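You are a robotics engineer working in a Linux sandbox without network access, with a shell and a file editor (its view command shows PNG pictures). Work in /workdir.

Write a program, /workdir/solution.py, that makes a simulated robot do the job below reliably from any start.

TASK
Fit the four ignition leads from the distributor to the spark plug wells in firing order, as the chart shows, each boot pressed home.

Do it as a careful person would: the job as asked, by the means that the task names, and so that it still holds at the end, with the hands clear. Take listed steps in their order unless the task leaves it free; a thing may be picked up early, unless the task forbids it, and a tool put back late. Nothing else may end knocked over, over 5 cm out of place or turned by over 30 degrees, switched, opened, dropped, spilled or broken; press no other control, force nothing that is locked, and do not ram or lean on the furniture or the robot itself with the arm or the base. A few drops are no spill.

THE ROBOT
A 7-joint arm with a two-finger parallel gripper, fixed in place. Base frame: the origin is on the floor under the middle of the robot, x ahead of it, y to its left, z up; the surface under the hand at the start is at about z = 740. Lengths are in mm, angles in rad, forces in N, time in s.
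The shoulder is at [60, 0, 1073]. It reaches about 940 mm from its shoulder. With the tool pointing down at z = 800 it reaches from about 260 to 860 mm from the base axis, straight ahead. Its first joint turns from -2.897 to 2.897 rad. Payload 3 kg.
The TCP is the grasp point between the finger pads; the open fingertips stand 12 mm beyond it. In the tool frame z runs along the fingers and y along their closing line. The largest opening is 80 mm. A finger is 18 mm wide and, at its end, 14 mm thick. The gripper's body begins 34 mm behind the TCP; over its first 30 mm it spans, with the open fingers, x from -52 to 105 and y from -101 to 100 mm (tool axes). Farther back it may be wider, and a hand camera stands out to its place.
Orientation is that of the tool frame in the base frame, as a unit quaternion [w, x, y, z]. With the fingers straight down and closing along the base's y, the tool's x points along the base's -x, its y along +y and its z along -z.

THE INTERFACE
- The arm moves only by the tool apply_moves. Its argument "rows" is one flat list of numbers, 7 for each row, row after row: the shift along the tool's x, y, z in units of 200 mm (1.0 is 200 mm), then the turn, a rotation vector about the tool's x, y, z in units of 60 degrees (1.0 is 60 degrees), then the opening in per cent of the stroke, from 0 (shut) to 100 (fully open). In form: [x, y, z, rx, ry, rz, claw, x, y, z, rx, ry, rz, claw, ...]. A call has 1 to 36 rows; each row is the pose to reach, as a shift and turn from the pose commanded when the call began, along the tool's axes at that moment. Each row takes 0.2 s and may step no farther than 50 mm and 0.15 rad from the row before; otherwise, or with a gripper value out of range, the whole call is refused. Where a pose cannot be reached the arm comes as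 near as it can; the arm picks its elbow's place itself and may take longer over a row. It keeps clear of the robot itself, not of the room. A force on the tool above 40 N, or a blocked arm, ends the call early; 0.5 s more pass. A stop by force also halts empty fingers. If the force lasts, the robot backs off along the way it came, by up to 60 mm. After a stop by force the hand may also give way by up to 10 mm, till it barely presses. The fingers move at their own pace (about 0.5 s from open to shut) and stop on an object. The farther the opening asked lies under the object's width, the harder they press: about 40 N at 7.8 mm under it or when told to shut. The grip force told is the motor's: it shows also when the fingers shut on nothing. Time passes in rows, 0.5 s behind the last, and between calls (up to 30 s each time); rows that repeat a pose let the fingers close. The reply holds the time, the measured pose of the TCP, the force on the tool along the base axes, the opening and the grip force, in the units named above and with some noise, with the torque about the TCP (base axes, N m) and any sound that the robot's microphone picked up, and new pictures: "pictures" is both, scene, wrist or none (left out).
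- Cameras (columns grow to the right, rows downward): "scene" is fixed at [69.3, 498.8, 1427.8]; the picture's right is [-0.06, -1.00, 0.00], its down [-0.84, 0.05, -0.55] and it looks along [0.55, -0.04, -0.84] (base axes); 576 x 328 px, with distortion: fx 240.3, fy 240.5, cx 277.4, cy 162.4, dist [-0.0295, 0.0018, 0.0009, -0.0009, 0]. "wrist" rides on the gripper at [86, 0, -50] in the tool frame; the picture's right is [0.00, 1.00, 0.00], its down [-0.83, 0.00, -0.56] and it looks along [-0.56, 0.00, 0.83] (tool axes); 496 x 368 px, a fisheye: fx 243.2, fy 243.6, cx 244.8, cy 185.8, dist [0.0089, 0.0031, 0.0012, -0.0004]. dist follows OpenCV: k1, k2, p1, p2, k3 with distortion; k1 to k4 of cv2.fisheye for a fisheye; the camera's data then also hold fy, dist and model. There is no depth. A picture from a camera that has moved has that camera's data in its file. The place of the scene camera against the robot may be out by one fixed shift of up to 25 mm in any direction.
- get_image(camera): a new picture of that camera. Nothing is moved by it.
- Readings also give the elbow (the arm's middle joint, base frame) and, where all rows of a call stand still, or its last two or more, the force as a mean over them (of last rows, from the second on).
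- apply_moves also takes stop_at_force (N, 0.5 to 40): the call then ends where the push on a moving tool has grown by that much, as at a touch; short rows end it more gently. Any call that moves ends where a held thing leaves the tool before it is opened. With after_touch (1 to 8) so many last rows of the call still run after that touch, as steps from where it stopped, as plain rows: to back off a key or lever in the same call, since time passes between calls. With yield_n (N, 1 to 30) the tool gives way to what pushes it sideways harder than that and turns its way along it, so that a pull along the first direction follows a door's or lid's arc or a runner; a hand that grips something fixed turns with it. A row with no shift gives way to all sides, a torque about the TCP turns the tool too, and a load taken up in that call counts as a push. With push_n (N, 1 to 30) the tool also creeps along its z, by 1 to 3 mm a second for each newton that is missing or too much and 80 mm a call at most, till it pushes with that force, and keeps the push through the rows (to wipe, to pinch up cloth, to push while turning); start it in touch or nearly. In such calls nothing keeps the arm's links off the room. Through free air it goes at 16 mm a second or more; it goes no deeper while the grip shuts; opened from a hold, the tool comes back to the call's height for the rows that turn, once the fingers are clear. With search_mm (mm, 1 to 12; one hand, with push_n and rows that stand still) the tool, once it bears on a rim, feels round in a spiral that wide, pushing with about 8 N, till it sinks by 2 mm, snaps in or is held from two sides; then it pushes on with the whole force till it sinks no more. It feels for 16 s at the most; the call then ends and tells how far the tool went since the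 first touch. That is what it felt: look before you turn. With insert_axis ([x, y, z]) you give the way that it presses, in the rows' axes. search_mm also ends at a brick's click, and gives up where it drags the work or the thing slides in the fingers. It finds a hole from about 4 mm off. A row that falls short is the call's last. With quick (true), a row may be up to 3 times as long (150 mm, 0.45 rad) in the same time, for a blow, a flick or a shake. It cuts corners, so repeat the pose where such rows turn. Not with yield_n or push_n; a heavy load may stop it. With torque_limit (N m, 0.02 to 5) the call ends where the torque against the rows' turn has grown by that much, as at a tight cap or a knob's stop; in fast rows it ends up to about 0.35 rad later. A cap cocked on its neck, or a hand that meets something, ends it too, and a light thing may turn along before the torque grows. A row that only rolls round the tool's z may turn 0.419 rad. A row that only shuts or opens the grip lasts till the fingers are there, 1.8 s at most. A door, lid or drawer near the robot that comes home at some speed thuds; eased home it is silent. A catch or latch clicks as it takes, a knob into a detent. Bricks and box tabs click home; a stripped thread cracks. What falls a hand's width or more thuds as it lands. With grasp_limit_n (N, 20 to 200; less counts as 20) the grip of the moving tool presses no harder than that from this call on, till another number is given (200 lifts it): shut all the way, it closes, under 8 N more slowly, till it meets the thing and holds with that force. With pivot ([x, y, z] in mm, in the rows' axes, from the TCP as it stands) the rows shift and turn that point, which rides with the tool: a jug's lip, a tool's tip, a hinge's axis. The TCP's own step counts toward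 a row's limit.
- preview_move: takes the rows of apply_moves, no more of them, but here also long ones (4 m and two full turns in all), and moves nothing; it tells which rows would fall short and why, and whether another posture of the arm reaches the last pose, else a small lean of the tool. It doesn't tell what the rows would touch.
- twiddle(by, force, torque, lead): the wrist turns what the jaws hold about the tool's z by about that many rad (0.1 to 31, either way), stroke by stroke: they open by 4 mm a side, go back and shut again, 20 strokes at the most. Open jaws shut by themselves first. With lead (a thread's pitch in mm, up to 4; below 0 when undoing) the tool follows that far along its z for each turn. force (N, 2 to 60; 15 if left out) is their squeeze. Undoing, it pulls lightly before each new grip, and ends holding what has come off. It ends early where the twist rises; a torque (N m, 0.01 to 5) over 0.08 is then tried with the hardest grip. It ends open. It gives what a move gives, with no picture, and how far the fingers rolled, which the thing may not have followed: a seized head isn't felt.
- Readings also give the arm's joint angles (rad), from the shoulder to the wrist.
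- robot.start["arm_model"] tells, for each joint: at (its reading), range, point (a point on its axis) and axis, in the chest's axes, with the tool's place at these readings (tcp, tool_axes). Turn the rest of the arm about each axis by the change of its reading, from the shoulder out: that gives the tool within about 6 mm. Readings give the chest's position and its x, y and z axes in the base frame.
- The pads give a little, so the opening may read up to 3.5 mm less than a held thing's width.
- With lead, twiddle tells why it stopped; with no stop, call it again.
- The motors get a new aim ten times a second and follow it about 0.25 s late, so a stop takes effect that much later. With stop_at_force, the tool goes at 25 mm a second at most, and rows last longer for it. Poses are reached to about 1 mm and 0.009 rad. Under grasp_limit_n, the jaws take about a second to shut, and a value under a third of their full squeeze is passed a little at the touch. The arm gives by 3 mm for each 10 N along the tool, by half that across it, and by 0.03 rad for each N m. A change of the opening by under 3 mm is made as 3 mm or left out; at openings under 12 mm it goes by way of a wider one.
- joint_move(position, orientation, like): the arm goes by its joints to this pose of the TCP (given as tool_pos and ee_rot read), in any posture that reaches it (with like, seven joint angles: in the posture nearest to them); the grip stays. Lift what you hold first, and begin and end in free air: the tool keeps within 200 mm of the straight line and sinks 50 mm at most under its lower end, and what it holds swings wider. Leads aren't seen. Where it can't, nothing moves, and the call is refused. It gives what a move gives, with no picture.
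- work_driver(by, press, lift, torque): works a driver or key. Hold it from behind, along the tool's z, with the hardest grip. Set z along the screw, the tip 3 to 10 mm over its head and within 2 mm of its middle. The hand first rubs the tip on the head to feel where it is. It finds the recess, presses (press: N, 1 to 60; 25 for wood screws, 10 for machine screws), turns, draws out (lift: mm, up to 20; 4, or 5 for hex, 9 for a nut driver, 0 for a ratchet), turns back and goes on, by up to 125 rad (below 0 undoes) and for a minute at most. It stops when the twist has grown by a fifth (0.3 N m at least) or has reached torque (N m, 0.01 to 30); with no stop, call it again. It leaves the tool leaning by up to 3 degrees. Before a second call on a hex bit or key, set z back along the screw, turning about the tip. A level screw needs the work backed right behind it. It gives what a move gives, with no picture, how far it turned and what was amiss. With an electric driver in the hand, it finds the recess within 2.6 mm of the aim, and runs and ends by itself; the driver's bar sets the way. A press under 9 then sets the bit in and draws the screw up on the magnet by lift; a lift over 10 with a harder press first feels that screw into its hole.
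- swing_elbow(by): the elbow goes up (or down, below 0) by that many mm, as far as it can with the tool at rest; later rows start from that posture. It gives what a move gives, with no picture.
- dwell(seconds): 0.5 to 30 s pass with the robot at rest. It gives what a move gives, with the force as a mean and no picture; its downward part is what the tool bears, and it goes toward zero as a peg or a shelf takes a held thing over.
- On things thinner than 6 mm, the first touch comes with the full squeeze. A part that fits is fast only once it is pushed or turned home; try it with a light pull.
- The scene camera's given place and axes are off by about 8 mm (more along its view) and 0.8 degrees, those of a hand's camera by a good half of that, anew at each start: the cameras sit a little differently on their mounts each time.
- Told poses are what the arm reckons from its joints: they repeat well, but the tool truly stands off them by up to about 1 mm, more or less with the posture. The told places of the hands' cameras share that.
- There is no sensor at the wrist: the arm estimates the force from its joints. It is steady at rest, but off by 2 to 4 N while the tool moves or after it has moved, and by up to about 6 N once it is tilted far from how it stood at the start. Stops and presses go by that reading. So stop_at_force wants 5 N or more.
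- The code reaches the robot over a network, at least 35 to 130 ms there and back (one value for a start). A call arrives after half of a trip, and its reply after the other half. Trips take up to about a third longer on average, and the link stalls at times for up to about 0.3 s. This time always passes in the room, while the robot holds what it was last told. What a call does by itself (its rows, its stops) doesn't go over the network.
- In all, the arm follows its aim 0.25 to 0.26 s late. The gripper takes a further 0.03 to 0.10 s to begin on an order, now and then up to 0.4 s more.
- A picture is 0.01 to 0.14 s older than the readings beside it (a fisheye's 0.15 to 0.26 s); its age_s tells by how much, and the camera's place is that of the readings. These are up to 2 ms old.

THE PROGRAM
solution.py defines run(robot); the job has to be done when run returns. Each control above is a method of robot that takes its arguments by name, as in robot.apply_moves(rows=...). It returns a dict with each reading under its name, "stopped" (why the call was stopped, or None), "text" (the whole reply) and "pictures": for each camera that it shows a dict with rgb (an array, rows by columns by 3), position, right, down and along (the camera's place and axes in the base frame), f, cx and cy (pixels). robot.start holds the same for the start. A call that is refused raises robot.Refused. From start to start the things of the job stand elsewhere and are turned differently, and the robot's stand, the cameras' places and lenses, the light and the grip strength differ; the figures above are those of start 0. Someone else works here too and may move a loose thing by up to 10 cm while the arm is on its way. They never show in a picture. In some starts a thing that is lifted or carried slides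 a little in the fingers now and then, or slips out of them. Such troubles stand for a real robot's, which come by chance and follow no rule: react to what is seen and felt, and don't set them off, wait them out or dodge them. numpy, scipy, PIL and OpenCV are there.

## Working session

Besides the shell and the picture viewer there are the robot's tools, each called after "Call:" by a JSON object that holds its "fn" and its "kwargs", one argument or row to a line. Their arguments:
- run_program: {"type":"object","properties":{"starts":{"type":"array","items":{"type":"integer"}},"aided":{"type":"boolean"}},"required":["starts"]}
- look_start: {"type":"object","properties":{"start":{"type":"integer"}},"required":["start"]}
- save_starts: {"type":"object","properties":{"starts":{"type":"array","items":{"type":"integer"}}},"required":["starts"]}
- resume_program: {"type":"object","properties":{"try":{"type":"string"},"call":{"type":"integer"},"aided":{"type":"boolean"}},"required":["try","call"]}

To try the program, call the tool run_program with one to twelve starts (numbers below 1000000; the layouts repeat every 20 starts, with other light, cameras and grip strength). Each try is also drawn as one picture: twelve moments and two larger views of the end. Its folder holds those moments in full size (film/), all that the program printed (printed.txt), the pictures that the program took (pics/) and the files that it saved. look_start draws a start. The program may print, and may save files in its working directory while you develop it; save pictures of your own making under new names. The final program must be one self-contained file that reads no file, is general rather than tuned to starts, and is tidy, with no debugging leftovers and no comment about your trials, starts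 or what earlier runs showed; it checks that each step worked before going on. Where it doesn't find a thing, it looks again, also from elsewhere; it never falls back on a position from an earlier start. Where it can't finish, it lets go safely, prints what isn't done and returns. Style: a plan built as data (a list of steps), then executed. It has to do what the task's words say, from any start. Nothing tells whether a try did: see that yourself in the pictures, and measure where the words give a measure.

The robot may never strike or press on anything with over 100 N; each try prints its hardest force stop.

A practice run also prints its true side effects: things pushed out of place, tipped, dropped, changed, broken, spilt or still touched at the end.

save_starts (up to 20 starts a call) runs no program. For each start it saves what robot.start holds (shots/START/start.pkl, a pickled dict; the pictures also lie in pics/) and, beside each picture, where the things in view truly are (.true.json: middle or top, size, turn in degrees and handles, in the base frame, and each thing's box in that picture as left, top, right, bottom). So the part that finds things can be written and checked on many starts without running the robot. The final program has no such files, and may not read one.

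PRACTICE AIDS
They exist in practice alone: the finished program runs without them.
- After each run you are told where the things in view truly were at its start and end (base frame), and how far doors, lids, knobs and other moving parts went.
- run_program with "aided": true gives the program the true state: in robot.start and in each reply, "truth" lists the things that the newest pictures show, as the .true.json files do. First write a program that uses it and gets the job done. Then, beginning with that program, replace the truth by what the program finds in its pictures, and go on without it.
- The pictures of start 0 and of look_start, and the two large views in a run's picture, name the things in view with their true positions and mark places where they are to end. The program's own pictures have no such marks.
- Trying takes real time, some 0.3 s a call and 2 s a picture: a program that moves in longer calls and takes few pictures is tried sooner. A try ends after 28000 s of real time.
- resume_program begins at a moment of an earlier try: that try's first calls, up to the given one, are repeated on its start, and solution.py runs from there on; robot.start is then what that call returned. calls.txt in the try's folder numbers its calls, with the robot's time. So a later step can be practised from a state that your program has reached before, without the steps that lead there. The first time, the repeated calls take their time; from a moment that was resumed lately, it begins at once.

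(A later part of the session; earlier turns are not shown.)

View /workdir/runs/017_start15/film.png

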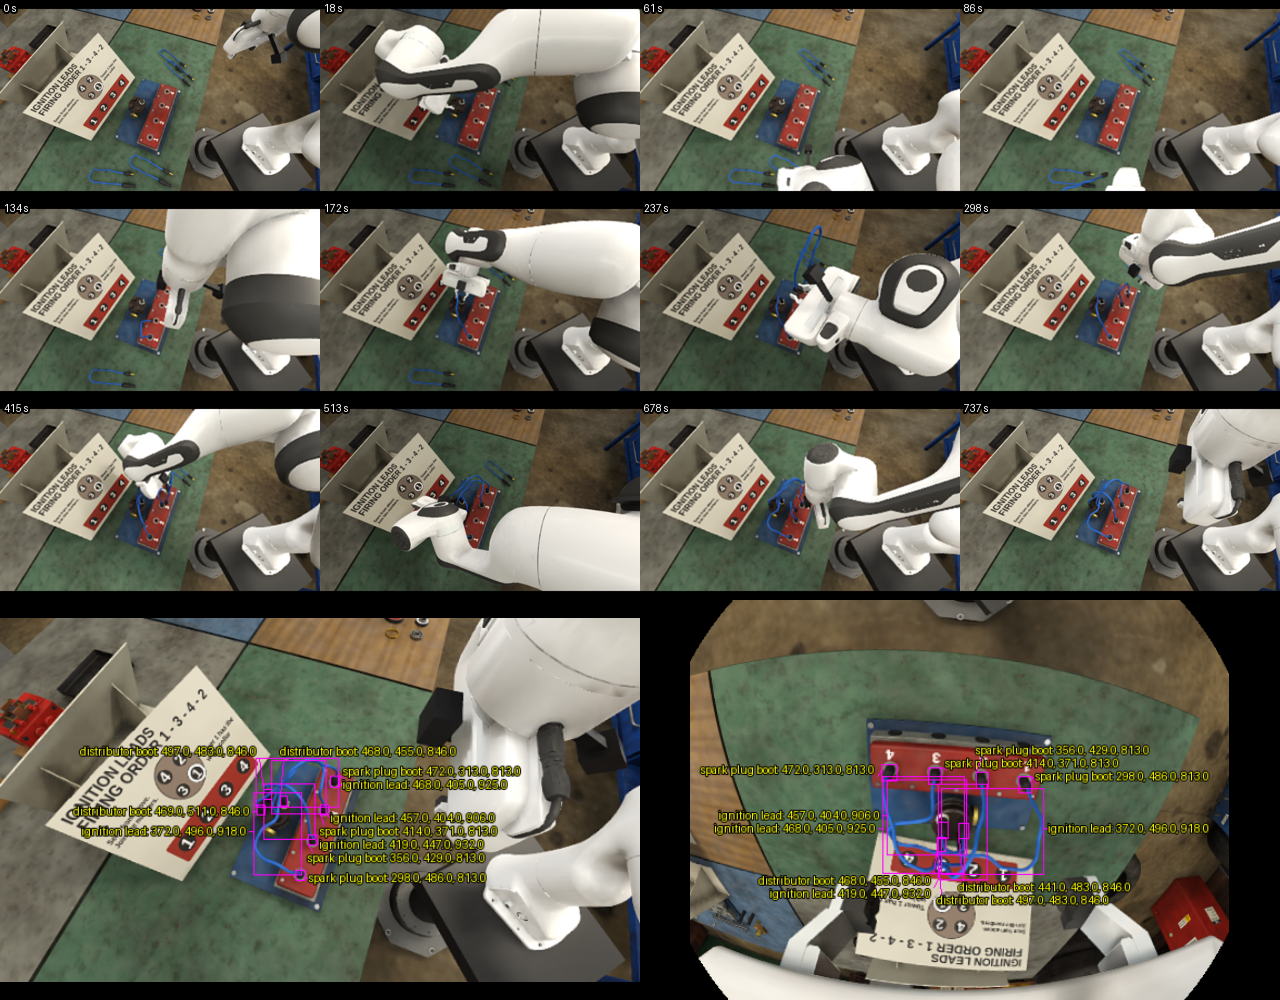

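```bash
cd /workdir && awk '/STEP seat the first lead.s distributor boot 0/,/TROUBLE/' runs/017_start3/notes.txt | grep -E "try|truth|move cost|found" | cut -c1-150; awk '/STEP seat the first lead.s distributor boot 0/,/try/' runs/017_start3/notes.txt | grep mv | tail -6 | cut -c1-150; echo; awk '/STEP seat the first lead.s distributor boot 0/,/STEP seat the first lead.s distributor boot 2/' runs/017_start4/notes.txt | grep -E "try|truth|move cost|found|press|free|passed|TROUB" | cut -c1-200
```

```text
    found distributor boot [-87.3  21.   14.4] [ 0.02  0.01 -1.  ] 0.78
    found distributor boot [-162.4   37.9  -33.3] [0.69 0.52 0.5 ] 0.56
  truth free est-true [-0.6  -0.03 -0.97] tilt 0.83 1 yaw -26.00
  move cost 9.50 alpha 50 [ 9.9  0.  17.8] [-84, 14, 34] h30 t[0, -51] -> [27, 98, 45] h90 t[0, -50] q [ 2.13  0.56 -1.01  2.38  2.5   0.63 -2.28]
  truth held est-true [0.32 0.73 6.54] tilt 0.22 0 yaw 30.00
  try [ 0.55 -0.11 -2.19]
  try [ 0.4  -0.15 -2.58]
  try [ 0.32 -0.12 -2.44]
  try [ 0.26 -0.13 -2.16]
  try [ 0.38 -0.21 -2.47]
  try [ 0.29 -0.1  -2.07]
  try [ 0.32 -0.21 -2.15]
  try [-0.07 -0.17 -2.08]
  try [-0.08 -0.25 -1.9 ]
  try [-0.1  -0.16 -2.11]
  try [-0.08 -0.15 -2.02]
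  try [ 0.14 -0.03 -1.26]
  try [ 0.02 -0.13 -2.01]
  try [-0.08 -0.11 -1.92]
  try [-0.17 -0.12 -2.15]
  try [-0.13 -0.23 -2.09]
  try [-0.2  -0.18 -1.87]
  try [-0.21 -0.14 -2.32]
  try [-0.3  -0.26 -2.46]
  try [-0.19 -0.41 -2.43]
  try [-0.13 -0.42 -2.3 ]
  try [-0.28 -0.4  -2.24]
  TROUBLE the boot found no way in
   mv 155.20 [ 321.8  485.  1114.2] err [-0.03 -0.04 -0.2 ] F [ 0.2 -2.2 -0.2] w 31.70 q [ 2.58 -0.51 -1.2   2.19  1.96 -0.41 -2.31]  
   mv 157.80 [321.8 485.  863.1] err [ 0.17 -0.24 -0.03] F [-1.4 -2.   1. ] w 31.70 q [ 2.12  0.55 -0.99  2.38  2.5   0.63 -2.3 ]  
   mv 161.70 [336.5 539.8 843.4] err [-0.28  0.32 -0.52] F [-0.9 -1.8 -0.3] w 28.60 q [ 2.02  0.71 -0.89  2.19  2.49  0.61 -2.18]  
   mv 163.20 [336.2 540.1 842.9] err [-0.1 -0.1  0.2] F [-1.  -1.8 -0. ] w 14.80 q [ 2.02  0.71 -0.89  2.19  2.49  0.61 -2.18]  
   mv 169.40 [474.1 520.2 877.5] err [ 0.35 -0.56  0.19] F [ 1.4  0.5 -1.4] w 14.80 q [ 1.36  0.92 -0.87  1.64  1.51  1.56 -2.36]  
   mv 172.60 [473.9 520.2 860.2] err [-0.44  0.4   6.82] F [ 1.7 -0.1 -0.6] w 14.80 q [ 1.35  0.93 -0.85  1.64  1.51  1.54 -2.38] stopped in row 11: t

    found distributor boot [-116.3   17.1   13.2] [ 0.19  0.36 -0.91] 0.63
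  free [np.float64(0.23)] [-117.   24.   -2.] False
    found distributor boot [-115.2   17.2   14.6] [ 0.26  0.36 -0.9 ] 0.66
  free [np.float64(0.27)] [-110.   25.    4.] True
  truth free est-true [-3.04 -1.08  2.6 ] tilt 31.48 31 yaw -23.00
  move cost 20.21 alpha 60 [15.5  0.  11.2] [-119, 12, 34] h159 t[-8, -29] -> [22, 98, 45] h90 t[0, -60] q [ 0.97  1.08  0.02  0.8   0.13  1.76 -2.59]
   mv 183.40 [541.5 523.9 877.5] err [-162.5   36.5   -8.6] F [1.4 1.5 6.3] w 4.90 q [ 0.94  0.87  0.09  1.24  0.09  1.54 -2.56] stopped in row 4: the force on the tool passed its limit at 56 N (the r
  TROUBLE the arm was stopped: stopped in row 4: the force on the tool passed its limit at 56 N (the readings are from after the stop); the commanded pose is now the measured one
    found distributor boot [-91.7  27.8  14.3] [ 0.08  0.14 -0.99] 0.76
  free [np.float64(0.69)] [-93.  25.   1.] True
  truth free est-true [ 0.89 -0.47 -0.34] tilt 4.57 5 yaw -25.00
  move cost 8.16 alpha 40 [ 6.6  0.  19.2] [-123, -7, 32] h-0 t[0, -40] -> [-123, -7, 19] h-0 t[0, -40] q [-0.19  0.98  1.26  2.31 -2.15  0.87  1.71]
  press [0.09 0.13 1.23] 1 [-0.4 -4.8  3.4]
  press [ 1.31  0.99 -1.56] 1 [ 2.8 -6.9 22.1]
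  press [ 0.17  0.04 -0.94] 1 [-0.7 -6.6 22. ]
  press [ 0.49  0.29 -2.81] 1 [ 1.  -7.3 16. ]
  press [ 0.16  0.01 -1.55] 1 [-1.6 -3.  20.9]
  TROUBLE the boot is not home yet
```

```bash
cd /workdir && cat > dev/land.py <<'E'
import sys,glob,re,numpy as np
num=lambda s:np.array([float(x) for x in re.findall(r'-?\d+\.?\d*',s)])
for f in sorted(glob.glob(f'/workdir/runs/{sys.argv[1]}_start*/notes.txt')):
    L=open(f).read().splitlines()
    for i,l in enumerate(L):
        if l.startswith('  landing'):
            mv=[x for x in L[:i] if 'move cost' in x][-1]; hang=num(L[i-1]) if 'hang' in L[i-1] else None
            al=int(mv.split('alpha')[1].split()[0]); e=num(mv.split('->')[1]); well=min((-123,-41,41,123),key=lambda u:abs(u-e[0]))
            az=(e[3]+(-90 if al>0 else 90)+180)%360-180
            n=num(l); free=[]
            for x in L[i+1:]:
                if 'move cost' in x: break
                if x.startswith('  free') and x.count('[')>1: free=num(x[x.rindex('['):])
                if 'truth free' in x: free=np.append(free,num(x.split('tilt')[1])[0])
            pol=lambda p:f'{np.hypot(p[0]-well,p[1]):3.0f}@{(np.degrees(np.arctan2(p[1],p[0]-well))-az)%360:3.0f}'
            h='' if hang is None else (lambda a,b:f'{np.hypot(a,b):3.0f}@{(np.degrees(np.arctan2(b,a))+180)%360:3.0f} z{hang[2]:.0f} t{hang[3]:.0f}')(np.sign(al)*hang[0]-7,np.sign(al)*hang[1])
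            print(f.split('start')[1].split('/')[0],'well',well,'a',al,'az',int(az),'| true hang',h,'| aim',pol(n),'miss',(n[2:]-n[:2]) if len(n)>2 else '','| got',*([pol(free),free[2:].round()] if len(free) else []))
E
python dev/land.py 017; grep -h "truth held" runs/01[3-7]_start*/notes.txt | sed 's/.*\[//; s/\].*//' | awk '{printf "%.0f/%.0f ", sqrt($1*$1+$2*$2), $3}'
```

```text
1 well -123 a 40 az -75 | true hang  69@110 z-79 t10 | aim  48@ 95 miss [13.  7.] | got  34@103 [1. 4.]
1 well 41 a -70 az -105 | true hang  46@ 88 z-68 t16 | aim  49@100 miss  | got  51@104 [1. 5.]
1 well 123 a -70 az 30 | true hang  68@115 z-76 t11 | aim  46@124 miss  | got  48@128 [ 0. 23.]
1 well -41 a 45 az -75 | true hang  77@ 94 z-97 t4 | aim  46@ 95 miss [32. -5.] | got  29@169 [-1. 39.]
1 well -41 a -70 az -98 | true hang 104@103 z-134 t3 | aim  46@118 miss  | got  45@ 94 [ 2. 20.]
11 well -123 a 40 az -120 | true hang  66@108 z-76 t10 | aim  49@115 miss [16.  4.] | got  70@ 91 [ 1. 14.]
11 well 41 a 40 az -90 | true hang  75@ 97 z-86 t8 | aim  49@ 95 miss [25. -8.] | got  33@106 [2. 9.]
11 well 41 a 40 az -97 | true hang  75@ 99 z-84 t8 | aim  53@ 93 miss [24. -7.] | got  34@ 92 [1. 8.]
11 well 123 a 45 az 45 | true hang  52@ 96 z-69 t14 | aim  48@115 miss [15.  2.] | got  70@114 [ 2. 20.]
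11 well 123 a 45 az 45 | true hang  46@127 z-97 t17 | aim  48@115 miss [ 12. -27.] | got  56@115 [1.]
11 well 123 a 45 az 38 | true hang  45@120 z-96 t17 | aim  49@118 miss [ 12. -21.] | got  63@115 [ 0. 29.]
11 well 123 a 40 az 45 | true hang  50@120 z-100 t17 | aim  48@115 miss [ 10. -20.] | got
12 well -123 a -70 az -105 | true hang  44@103 z-63 t17 | aim  49@100 miss  | got  55@ 98 [-0.  6.]
12 well 41 a -70 az -113 | true hang  68@100 z-76 t10 | aim  49@108 miss  | got  58@101 [0. 8.]
12 well 41 a 40 az -90 | true hang  68@100 z-78 t9 | aim  49@ 95 miss [18. -7.] | got  45@106 [-0.  3.]
12 well 123 a -70 az 15 | true hang  63@118 z-74 t12 | aim  46@139 miss  | got  51@128 [ 1. 19.]
12 well -41 a 45 az -83 | true hang  69@ 97 z-76 t9 | aim  46@103 miss [17. -9.] | got
12 well -41 a 40 az -83 | true hang  67@ 99 z-76 t9 | aim  46@103 miss [ 15. -10.] | got  48@123 [52.]
12 well -41 a 46 az -75 | true hang  48@279 z-60 t13 | aim  47@240 miss [ 21. -23.] | got
15 well -123 a 40 az -75 | true hang  48@128 z-66 t18 | aim  48@ 95 miss [-30.   7.] | got  81@ 87 [ 2. 19.]
15 well 41 a -70 az -113 | true hang  44@ 98 z-67 t17 | aim  49@108 miss  | got  56@ 99 [2. 7.]
15 well 123 a 45 az 82 | true hang  45@125 z-66 t17 | aim  48@118 miss [29. -2.] | got  75@113 [ 1. 15.]
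15 well -41 a 40 az -75 | true hang  61@118 z-76 t12 | aim  46@ 95 miss [-4. 14.] | got  44@ 95 [2. 5.]
3 well -123 a 40 az -75 | true hang  65@ 99 z-74 t9 | aim  48@ 95 miss [15. -5.] | got  41@106 [0. 1.]
3 well 41 a -70 az -112 | true hang  53@123 z-74 t16 | aim  49@107 miss  | got  45@125 [ 2. 12.]
3 well 123 a 45 az 75 | true hang  73@ 97 z-118 t3 | aim  46@115 miss [-10.  10.] | got  61@114 [ 1. 23.]
3 well -41 a -70 az -105 | true hang  41@249 z-53 t23 | aim  46@ 85 miss  | got  29@256 [ 0. 47.]
3 well -41 a 45 az -82 | true hang  30@233 z-50 t18 | aim  46@102 miss [-80.  -5.] | got
3 well -41 a 45 az -75 | true hang  34@248 z-50 t21 | aim  46@265 miss [15. -7.] | got  38@248 [-1. 41.]
4 well -123 a 46 az -75 | true hang  20@220 z-33 t20 | aim  48@ 95 miss  | got  28@138 [ 4. 31.]
4 well 41 a -70 az -113 | true hang  43@101 z-62 t16 | aim  49@108 miss  | got  55@105 [1. 6.]
4 well 41 a 45 az -98 | true hang  43@112 z-62 t17 | aim  53@ 94 miss [-23.   2.] | got  81@ 92 [ 1. 19.]
4 well 123 a -70 az 22 | true hang  49@ 85 z-65 t15 | aim  46@132 miss  | got  53@125 [ 1. 16.]
4 well 123 a -80 az -23 | true hang  73@308 z-104 t33 | aim  46@229 miss  | got  44@316 [ 4. 81.]
4 well -41 a 40 az -75 | true hang  64@ 96 z-74 t9 | aim  46@ 95 miss [ 15. -10.] | got
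4 well -41 a 40 az -90 | true hang  66@100 z-74 t9 | aim  46@110 miss [16. -5.] | got  39@132 [52.]
4 well -41 a -70 az -105 | true hang  43@234 z-71 t19 | aim  48@265 miss  | got  28@234 [ 1. 12.]
4 well -41 a 45 az -90 | true hang  52@229 z-81 t19 | aim  45@265 miss [19. 11.] | got  41@270 [ 0. 19.]
7 well -123 a 40 az 127 | true hang  46@112 z-65 t17 | aim  45@106 miss [21.  9.] | got  61@ 88 [-40.]
7 well -123 a 41 az -75 | true hang  43@ 99 z-122 t25 | aim  48@ 95 miss [ -9. -30.] | got  54@126 [-43.  37.]
7 well -123 a -70 az -120 | true hang  68@ 82 z-126 t25 | aim  49@115 miss  | got  44@ 82 [ 2. 33.]
7 well -123 a -70 az -120 | true hang  36@ 94 z-174 t33 | aim  49@115 miss  | got
7 well -123 a -80 az -105 | true hang  33@107 z-173 t36 | aim  49@100 miss  | got  62@ 13 [ 7. 89.]
9 well -123 a 45 az -135 | true hang  60@111 z-72 t12 | aim  48@115 miss [11.  8.] | got  49@ 99 [0. 3.]
9 well 41 a 40 az -83 | true hang  52@119 z-69 t15 | aim  47@ 98 miss [-16.   8.] | got  67@ 95 [ 1. 13.]
9 well 123 a -80 az 30 | true hang  27@210 z-38 t19 | aim  46@124 miss  | got  58@239 [-1.]
9 well 123 a 45 az 60 | true hang  33@240 z-41 t24 | aim  48@100 miss [  18. -123.] | got
9 well 123 a 45 az -68 | true hang  26@234 z-40 t21 | aim  47@263 miss  | got  19@251 [ 0. 44.]
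9 well 123 a 45 az -83 | true hang  31@229 z-55 t14 | aim  45@268 miss [24.  8.] | got  60@266 [ 3. 65.]
9 well -41 a 40 az -83 | true hang  74@100 z-115 t1 | aim  46@103 miss [24. -1.] | got  41@106 [-0.  5.]
9 well -41 a 40 az -83 | true hang  81@ 95 z-132 t4 | aim  46@103 miss [36. -4.] | got  44@ 94 [-0. 10.]
2/-0 1/-1 0/-0 1/-0 1/-0 1/-6 0/-0 1/0 0/-0 1/5 1/-0 1/-0 1/-0 1/1 0/0 1/-0 1/-0 0/0 3/-1 0/0 0/0 3/0 2/0 1/1 1/-1 0/1 1/0 1/1 2/0 5/1 2/-0 1/-1 1/-1 1/-1 1/-1 0/0 2/-0 0/-1 2/-0 2/-1 0/-1 1/-0 7/-1 3/1 4/0 1/0 1/-2 1/-0 2/1 1/0 2/-0 3/1 1/0 1/1 0/0 2/0 1/-0 1/-1 0/-1 0/-0 0/1 1/-1 1/-1 4/-0 1/0 1/0 2/1 2/-1 1/1 2/0 1/2 3/0 4/2 2/0 1/1 1/-1 1/7 0/3 4/-1 4/2 1/0 1/-0 3/-1 1/0 0/-2 1/0 2/-1 0/-1 1/-1 1/-1 0/-1 0/1 0/-1 1/-1 1/-1 1/-1 4/2 1/0 5/-0 2/1 2/1 0/2 1/-1 1/0 0/-1 1/0 0/-1 1/-1 0/-1 1/2 0/-1 4/0 1/-1 7/-0 
```

```bash
cd /workdir && awk '/move cost/{n++} n>=1&&n<=2' runs/017_start4/notes.txt | awk '/landing/{exit} 1' | cut -c1-170 | sed 's/err \[[^]]*\]//'; echo;  awk '/STEP seat the third lead.s plug boot 0/,/landing/' runs/017_start9/notes.txt | awk '/move cost/{n++} n>=1' | cut -c1-170 | sed 's/err \[[^]]*\]//' | tail -12
```

```text
  move cost 9.09 alpha 45 [ 8.3  0.  18.6] [-283, -68, -53] h-37 t[0, 45] -> [-283, -68, 305] h-37 t[0, 0] q [1.05 0.92 0.1  1.38 0.57 1.36 0.73]
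   mv 71.50 [ 230.7  624.9 1114.2]  F [-1.  -1.5  0.5] w 32.40 q [1.04 0.59 0.09 1.18 0.61 1.82 1.01]  
   mv 72.90 [230.7 624.9 811.5]  F [ 0.8 -0.6  0. ] w 32.40 q [1.05 0.92 0.11 1.38 0.57 1.36 0.72]  
   pic 18 wrist seat the first lead's plug boot
   ready 0.83
   mv 77.50 [207.9 621.8 756. ]  F [-1.4 -1.3  2.2] w 32.40 q [1.08 1.   0.12 1.4  0.57 1.26 0.71] stopped in row 16: the force on the tool changed
   pic 19 wrist seat the first lead's plug boot
   mv 79.10 [207.4 622.4 756.5]  F [-1.3 -1.4  1.8] w 12.40 q [1.08 1.   0.12 1.4  0.57 1.26 0.71]  
   mv 85.80 [ 207.9  621.8 1114.2]  F [ 0.6 -0.6 -0.3] w 12.40 q [1.32 0.25 0.02 1.62 0.   1.26 1.19]  
  move cost 4.00 alpha 46 [ 8.5  0.  19.3] [-272, -61, 305] h29 t[0, -8] -> [-121, -8, 20] h15 t[0, -46] q [ 0.29  0.76  1.45  1.58 -0.75  1.48  0.46]
   mv 87.00 [ 210.4  620.4 1114.5]  F [ 0.4 -0.4 -0.6] w 12.40 q [1.32 0.25 0.02 1.62 0.   1.26 1.19]  
   mv 88.50 [ 210.3  620.3 1114.5]  F [ 0.5  0.  -0.7] w 12.40 q [ 0.99  0.27  0.39  1.62 -0.1   1.27  0.96]  
   mv 89.90 [ 210.2  620.2 1114.5]  F [ 0.2 -1.2 -2.3] w 12.40 q [ 0.67  0.33  0.77  1.62 -0.24  1.28  0.76]  
   mv 91.50 [ 210.1  620.1 1114.6]  F [ 0.8 -1.  -0.6] w 12.40 q [ 0.37  0.54  1.22  1.6  -0.51  1.36  0.62]  
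   mv 92.80 [ 210.   620.  1114.6]  F [-0.3 -0.8 -0.7] w 12.40 q [ 0.29  0.78  1.47  1.57 -0.78  1.5   0.47]  
   mv 93.70 [ 210.   620.  1114.6]  F [ 0.2 -0.4 -0.4] w 12.40 q [ 0.29  0.74  1.44  1.58 -0.74  1.48  0.45]  
   mv 99.20 [ 356.2  542.7 1114.6]  F [ 0.8 -1.7 -0.3] w 12.40 q [-0.56  0.52  1.66  2.21 -1.34  0.4   0.98]  
   pic 20 wrist seat the first lead's plug boot
  hang ahead/left/up [ 22.   12.7 -33. ] tilt 20

   ready 0.69
   mv 454.40 [499.8 -41.2 757.2]  F [-0.7  0.   1.4] w 32.20 q [-0.16  0.43  0.06  2.46  0.32  0.38 -2.53]  
   pic 63 wrist seat the third lead's plug boot
   mv 456.00 [500.  -41.  757.6]  F [-1.4  0.1  1.4] w 11.20 q [-0.15  0.43  0.06  2.47  0.32  0.36 -2.53]  
   mv 461.50 [ 499.8  -41.2 1115.4]  F [ 1.6 -1.6  0.1] w 11.20 q [-0.12 -0.35  0.02  2.33  0.01  1.17 -2.22]  
  move cost 18.12 alpha -80 [-17.4   0.   10.8] [-216, -112, 305] h-14 t[0, 9] -> [130, 4, 19] h-60 t[0, 80] q [-0.09 -0.35  0.    2.33 -0.    1.16  0.91]
   mv 466.80 [ 500.2  -41.4 1115. ]  F [ 0.4 -0.4  1.5] w 11.20 q [-0.12 -0.35  0.02  2.33  0.01  1.16  0.91]  
   mv 474.80 [ 334.6 -360.1 1115. ]  F [-1.8  1.4  1.1] w 11.20 q [-0.66  0.45 -0.35  1.62  0.86  2.35  0.62]  
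   mv 478.10 [ 334.6 -360.1 1115. ]  F [-1.6  0.4  0.6] w 11.20 q [-0.84  0.39 -0.49  1.73  0.84  2.35  0.55]  
   pic 64 wrist seat the third lead's plug boot
  hang ahead/left/up [-30.5 -13.4 -37.5] tilt 19
  landing [82. 20.] None
```

```bash
cd /workdir && awk '/STEP seat the fourth lead.s distributor boot 3/,0' runs/017_start3/notes.txt | awk '/move cost/{n++} n>=1' | cut -c1-190 | head -24; echo; awk '/STEP seat the fourth lead.s distributor boot 0/,/STEP seat the fourth lead.s distributor boot 3/' runs/017_start1/notes.txt | awk '/move cost/{n++} n==1' | cut -c1-190 | head -18
```

```text
  move cost 40.98 alpha -30 [-7.8  0.  17.5] [-96, 20, 32] h131 t[13, 35] -> [22, 139, 45] h-60 t[0, 30] q [ 1.6   0.41 -0.37  2.19 -1.15  0.44 -0.75]
   mv 1211.30 [ 276.7  547.3 1114.2] err [-0.49  0.41  0.  ] F [-0.4 -2.9  0.7] w 31.70 q [ 1.44 -0.04 -0.13  2.13 -0.79  0.85 -1.29]  
   mv 1212.90 [276.7 547.3 865.1] err [-0.39 -0.09 -0.31] F [ 0.1 -2.1  2.1] w 31.70 q [ 1.56  0.41 -0.33  2.19 -1.18  0.45 -0.73]  
   mv 1216.90 [331.5 552.3 841.2] err [-0.67 -0.1   0.45] F [-2.7 -3.1  2.3] w 28.60 q [ 1.48  0.52 -0.35  2.1  -1.22  0.36 -0.75]  
   pic 151 wrist seat the fourth lead's distributor boot
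   mv 1218.40 [330.8 552.2 841.6] err [1.2 0.4 1.6] F [-2.1 -1.6  4.5] w 0.00 q [ 1.47  0.52 -0.34  2.1  -1.2   0.37 -0.78]  
   mv 1219.80 [332.  552.6 843.2] err [ 0.5  0.3 -0.6] F [-2.3 -1.5  4.5] w 29.10 q [ 1.47  0.52 -0.35  2.09 -1.2   0.37 -0.77]  
  TROUBLE the fingers did not close on the distributor boot alone
   pic 152 wrist seat the fourth lead's distributor boot
   pic 153 scene seat the fourth lead's distributor boot
   mv 1221.30 [332.5 552.9 842.6] err [0. 0. 0.] F [-2.4 -1.5  4.4] w 29.10 q [ 1.47  0.52 -0.35  2.09 -1.2   0.37 -0.77]  
   mv 1223.50 [314.  538.3 913.8] err [ 0.27 -1.1  -2.21] F [-1.1 -1.2 -0.5] w 29.10 q [ 1.47  0.3  -0.3   2.21 -1.12  0.47 -0.9 ]  
STEP seat the fourth lead's distributor boot 4 1223.50
   mv 1225.90 [ 469.4  553.8 1095.3] err [ -45.8  -14.2 -143.6] F [-14.8  -0.6 -10.6] w 28.60 q [ 1.21  0.43 -0.15  1.82 -0.48  0.91 -0.05] the force on the tool passed its limit at 54 N (th
  TROUBLE the arm was stopped: the force on the tool passed its limit at 54 N (the readings are from after the stop); the commanded pose is now the measured one
   pic 154 wrist seat the fourth lead's distributor boot
   pic 155 scene seat the fourth lead's distributor boot
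STEP seat the fourth lead's distributor boot 5 1225.90
   mv 1227.80 [ 415.1  560.  1084. ] err [   0.4   -8.9 -124.4] F [-10.1  -0.5  -7.7] w 28.90 q [ 1.18  0.47 -0.1   1.71 -0.42  1.05 -0.24] the force on the tool passed its limit at 55 N (th
  TROUBLE the arm was stopped: the force on the tool passed its limit at 55 N (the readings are from after the stop); the commanded pose is now the measured one
   pic 156 wrist seat the fourth lead's distributor boot
   pic 157 scene seat the fourth lead's distributor boot
STEP seat the fourth lead's distributor boot 6 1227.80
   mv 1229.40 [ 415.5  550.3 1114.2] err [ -10.1    2.6 -144.2] F [-8.4 -0.2 -9.7] w 27.80 q [ 1.18  0.47 -0.08  1.69 -0.42  1.11 -0.24] the force on the tool passed its limit at 48 N (the r

  move cost 134.47 alpha 40 [ 6.6  0.  19.2] [-25, 25, 29] h-153 t[26, -10] -> [26, 142, 45] h120 t[0, -40] q [ 0.17  1.12  1.11  1.49 -0.55  1.32 -3.11]
   mv 809.00 [327.1 558.2 982.7] err [ 0.32  0.12 -1.08] F [ 0.5 -2.6 -1.9] w 32.20 q [ 0.58  0.53  0.62  1.64 -0.19  1.32 -1.83]  
   mv 810.60 [ 382.6  566.2 1113.9] err [ -41.9   -1.5 -117.4] F [ 8.8 -7.1 -9.9] w 31.00 q [ 0.43  0.69  0.86  1.49 -0.33  1.48 -2.28] the force on the tool passed its limit at 62 N (the re
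  TROUBLE the arm was stopped: the force on the tool passed its limit at 62 N (the readings are from after the stop); the commanded pose is now the measured one
   pic 107 wrist seat the fourth lead's distributor boot
   pic 108 scene seat the fourth lead's distributor boot
STEP seat the fourth lead's distributor boot 1 810.60
   mv 812.20 [ 340.8  564.5 1113.9] err [  13.    -6.6 -104.9] F [  5.4  -4.5 -11.4] w 24.80 q [ 0.43  0.67  0.85  1.46 -0.35  1.52 -2.27] the force on the tool passed its limit at 50 N (the
  TROUBLE the arm was stopped: the force on the tool passed its limit at 50 N (the readings are from after the stop); the commanded pose is now the measured one
   pic 109 wrist seat the fourth lead's distributor boot
   pic 110 scene seat the fourth lead's distributor boot
STEP seat the fourth lead's distributor boot 2 812.20
   mv 815.70 [ 420.7  593.3 1093. ] err [-0.2   0.41 -0.19] F [0.7 0.8 1.3] w 25.40 q [ 1.07  0.79  0.04  0.79 -0.22  1.85 -0.59]  
   mv 817.30 [ 420.5  593.7 1092.8] err [ 0.  -0.1  0.2] F [0.7 0.6 0.4] w 80.00 q [ 1.07  0.79  0.04  0.79 -0.22  1.85 -0.59]  
   pic 111 wrist seat the fourth lead's distributor boot
   mv 819.90 [ 351.5  606.4 1062.4] err [-0.15  0.59 -0.59] F [0.7 0.2 0.4] w 80.00 q [ 1.17  0.48  0.01  1.41 -0.22  1.38  0.41]  
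   mv 822.00 [ 263.2  554.8 1015.6] err [-0.69  0.93 -0.39] F [ 0.7  1.7 -0.3] w 80.00 q [ 1.29  0.16 -0.03  2.03 -0.21  0.91  1.4 ]  
   pic 112 wrist seat the fourth lead's distributor boot
```

```bash
cd /workdir && cat dev/sub.py && cat src/b_view.py | sed -n 1,127p
```

```text
def sub(p,*pairs):
    s=open('/workdir/'+p).read()
    for a,b in pairs:
        assert s.count(a)==1,(p,a,s.count(a))
        s=s.replace(a,b)
    open('/workdir/'+p,'w').write(s)
def cut(f,a,b,new):
    f='/workdir/'+f; s=open(f).read(); i=s.index(a); j=s.index(b,i) if b else len(s); open(f,'w').write(s[:i]+new+s[j:])

# ---------------------------------------------------------------- pictures

class View:
    """A picture, its camera and the colour classes of its pixels."""

    def __init__(self, picture, tool=None, masks=()):
        self.picture, self.tool, self.masks = picture, tool, list(masks)
        self.middle = np.array([picture["cx"], picture["cy"]])
        self.remount(np.zeros(7))

    def remount(self, mount):
        """Correct the camera's told place by a shift and a turn along its own axes, and its focal length."""
        self.mount = mount
        told = np.array([self.picture[name] for name in ("right", "down", "along")], float).T
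        self.position = np.array(self.picture["position"], float) + told @ mount[:3]
        self.axes = told @ turn(mount[3:6])
        self.focal = np.array([self.picture["f"], self.picture.get("fy", self.picture["f"])]) * (1 + mount[6])
        return self

    def without(self, masks):
        """This view, blind to some convex bodies, each given by its corners."""
        return View(self.picture, self.tool, self.masks + masks).remount(self.mount)

    def project(self, points):
        x, y, z = np.moveaxis((points - self.position) @ self.axes, -1, 0)
        k = self.picture.get("dist", np.zeros(5))
        if self.picture.get("model") == "fisheye":
            radius = np.hypot(x, y) + 1e-9
            angle = np.arctan2(radius, z)
            a2 = angle * angle
            scale = angle * (1 + a2 * (k[0] + a2 * (k[1] + a2 * (k[2] + a2 * k[3])))) / radius
        else:
            z = np.maximum(z, 1e-3)
            r2 = np.minimum((x * x + y * y) / (z * z), 3)
            scale = (1 + r2 * (k[0] + r2 * k[1])) / z
        return np.stack([x * scale, y * scale], -1) * self.focal + self.middle

    def sample(self, image, points):
        """The values of an image of this view where these points show; 0 outside it."""
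        return pick(image, self.project(points))

    @cached_property
    def colour(self):
        return cv2.GaussianBlur(np.asarray(self.picture["rgb"], np.float32), (0, 0), 0.6)

    @cached_property
    def shares(self):
        """The shares of red, green and blue in each pixel."""
        lifted = self.colour + 6
        return np.moveaxis(lifted / lifted.sum(-1, keepdims=True), -1, 0)

    @cached_property
    def seen(self):
        """1 where the picture shows neither a masked body nor the lens's rim."""
        rows, columns = np.indices(self.colour.shape[:2])
        mask = np.ones(rows.shape, np.uint8)
        if self.tool is not None:
            mask[np.hypot(columns - self.middle[0], rows - self.middle[1]) > 1.07 * self.focal[0]] = 0
        for corners in self.masks:
            cv2.fillConvexPoly(mask, cv2.convexHull(self.project(corners).round().astype(np.int32)), 0)
        return cv2.erode(mask, np.ones((5, 5), np.uint8), borderValue=0).astype(np.float32)

    @cached_property
    def red(self):
        r, g, _ = self.shares
        return ramp(r - g, 0.17, 0.3) * self.seen

    @cached_property
    def blue(self):
        r, g, b = self.shares
        return ramp(b - np.maximum(r, g), 0.03, 0.11) * self.seen

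    @cached_property
    def green(self):
        r, g, b = self.shares
        return ramp(g - (r + b) / 2, 0.02, 0.04) * ramp(g - np.maximum(r, b), -0.03, 0) * self.seen

    @cached_property
    def cable(self):
        r, g, b = self.shares
        return ramp(b - np.maximum(r, g), 0.09, 0.19) * self.seen

    @cached_property
    def ridge(self):
        """Like cable, but highest along the middle of a thin stripe."""
        fine, wide = (cv2.GaussianBlur(self.cable, (0, 0), sigma) for sigma in (1.5, 9))
        return 1.4 * fine * (1 - 0.7 * wide)

    @cached_property
    def opponent(self):
        """Brightness and two colour differences, for finding edges."""
        mix = np.array([[1 / 3, 1 / 3, 1 / 3], [-1.25, 2.5, -1.25], [0.8, 0, -0.8]], np.float32)
        return cv2.GaussianBlur(self.colour, (0, 0), 0.6) @ mix.T

    @cached_property
    def brass(self):
        """Yellow to red, as brass mirrors the cover that it stands on."""
        r, g, b = self.shares
        return ramp(r - b, 0.1, 0.18) * ramp(r - g, -0.02, 0.03) * self.seen

    @cached_property
    def rubber(self):
        r, g, b = self.shares
        grey = ramp(np.abs(g - (r + b) / 2), 0.048, 0.018) * ramp(np.abs(r - b - 0.04), 0.14, 0.07)
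        return grey * ramp(self.colour.max(-1), 115, 80) * self.seen


def pick(image, pixels):
    """Interpolate an image at any array of pixel places."""
    flat = pixels.reshape(-1, 2).astype(np.float32)
    count = len(flat)
    sheet = np.concatenate([flat, np.zeros((1024 - count % 1024, 2), np.float32)]).reshape(-1, 1024, 2)
    values = cv2.remap(image, sheet, None, cv2.INTER_LINEAR)
    return values.reshape((-1,) + image.shape[2:])[:count].reshape(pixels.shape[:-1] + image.shape[2:])


def hand_outline(pose, opening):
    """Convex parts of what the wrist camera sees of the hand."""
    gap = opening / 2
    parts = [lattice((-60, 22), (y, y + 21), (-70, -29)) for y in range(-105, 105, 21)]
    for side in (-1, 1):
        pad = lattice((-10, 10), side * np.array([gap - 1, gap + 15]), (-8, 13))
        root = lattice((-12, 12), side * np.array([gap + 8, gap + 29]), (-40, -24))
        parts += [pad, root, np.concatenate([pad[pad[:, 2] < 0], root[root[:, 2] > -30]])]
    return [pose[0] + part @ pose[1].T for part in parts]
```

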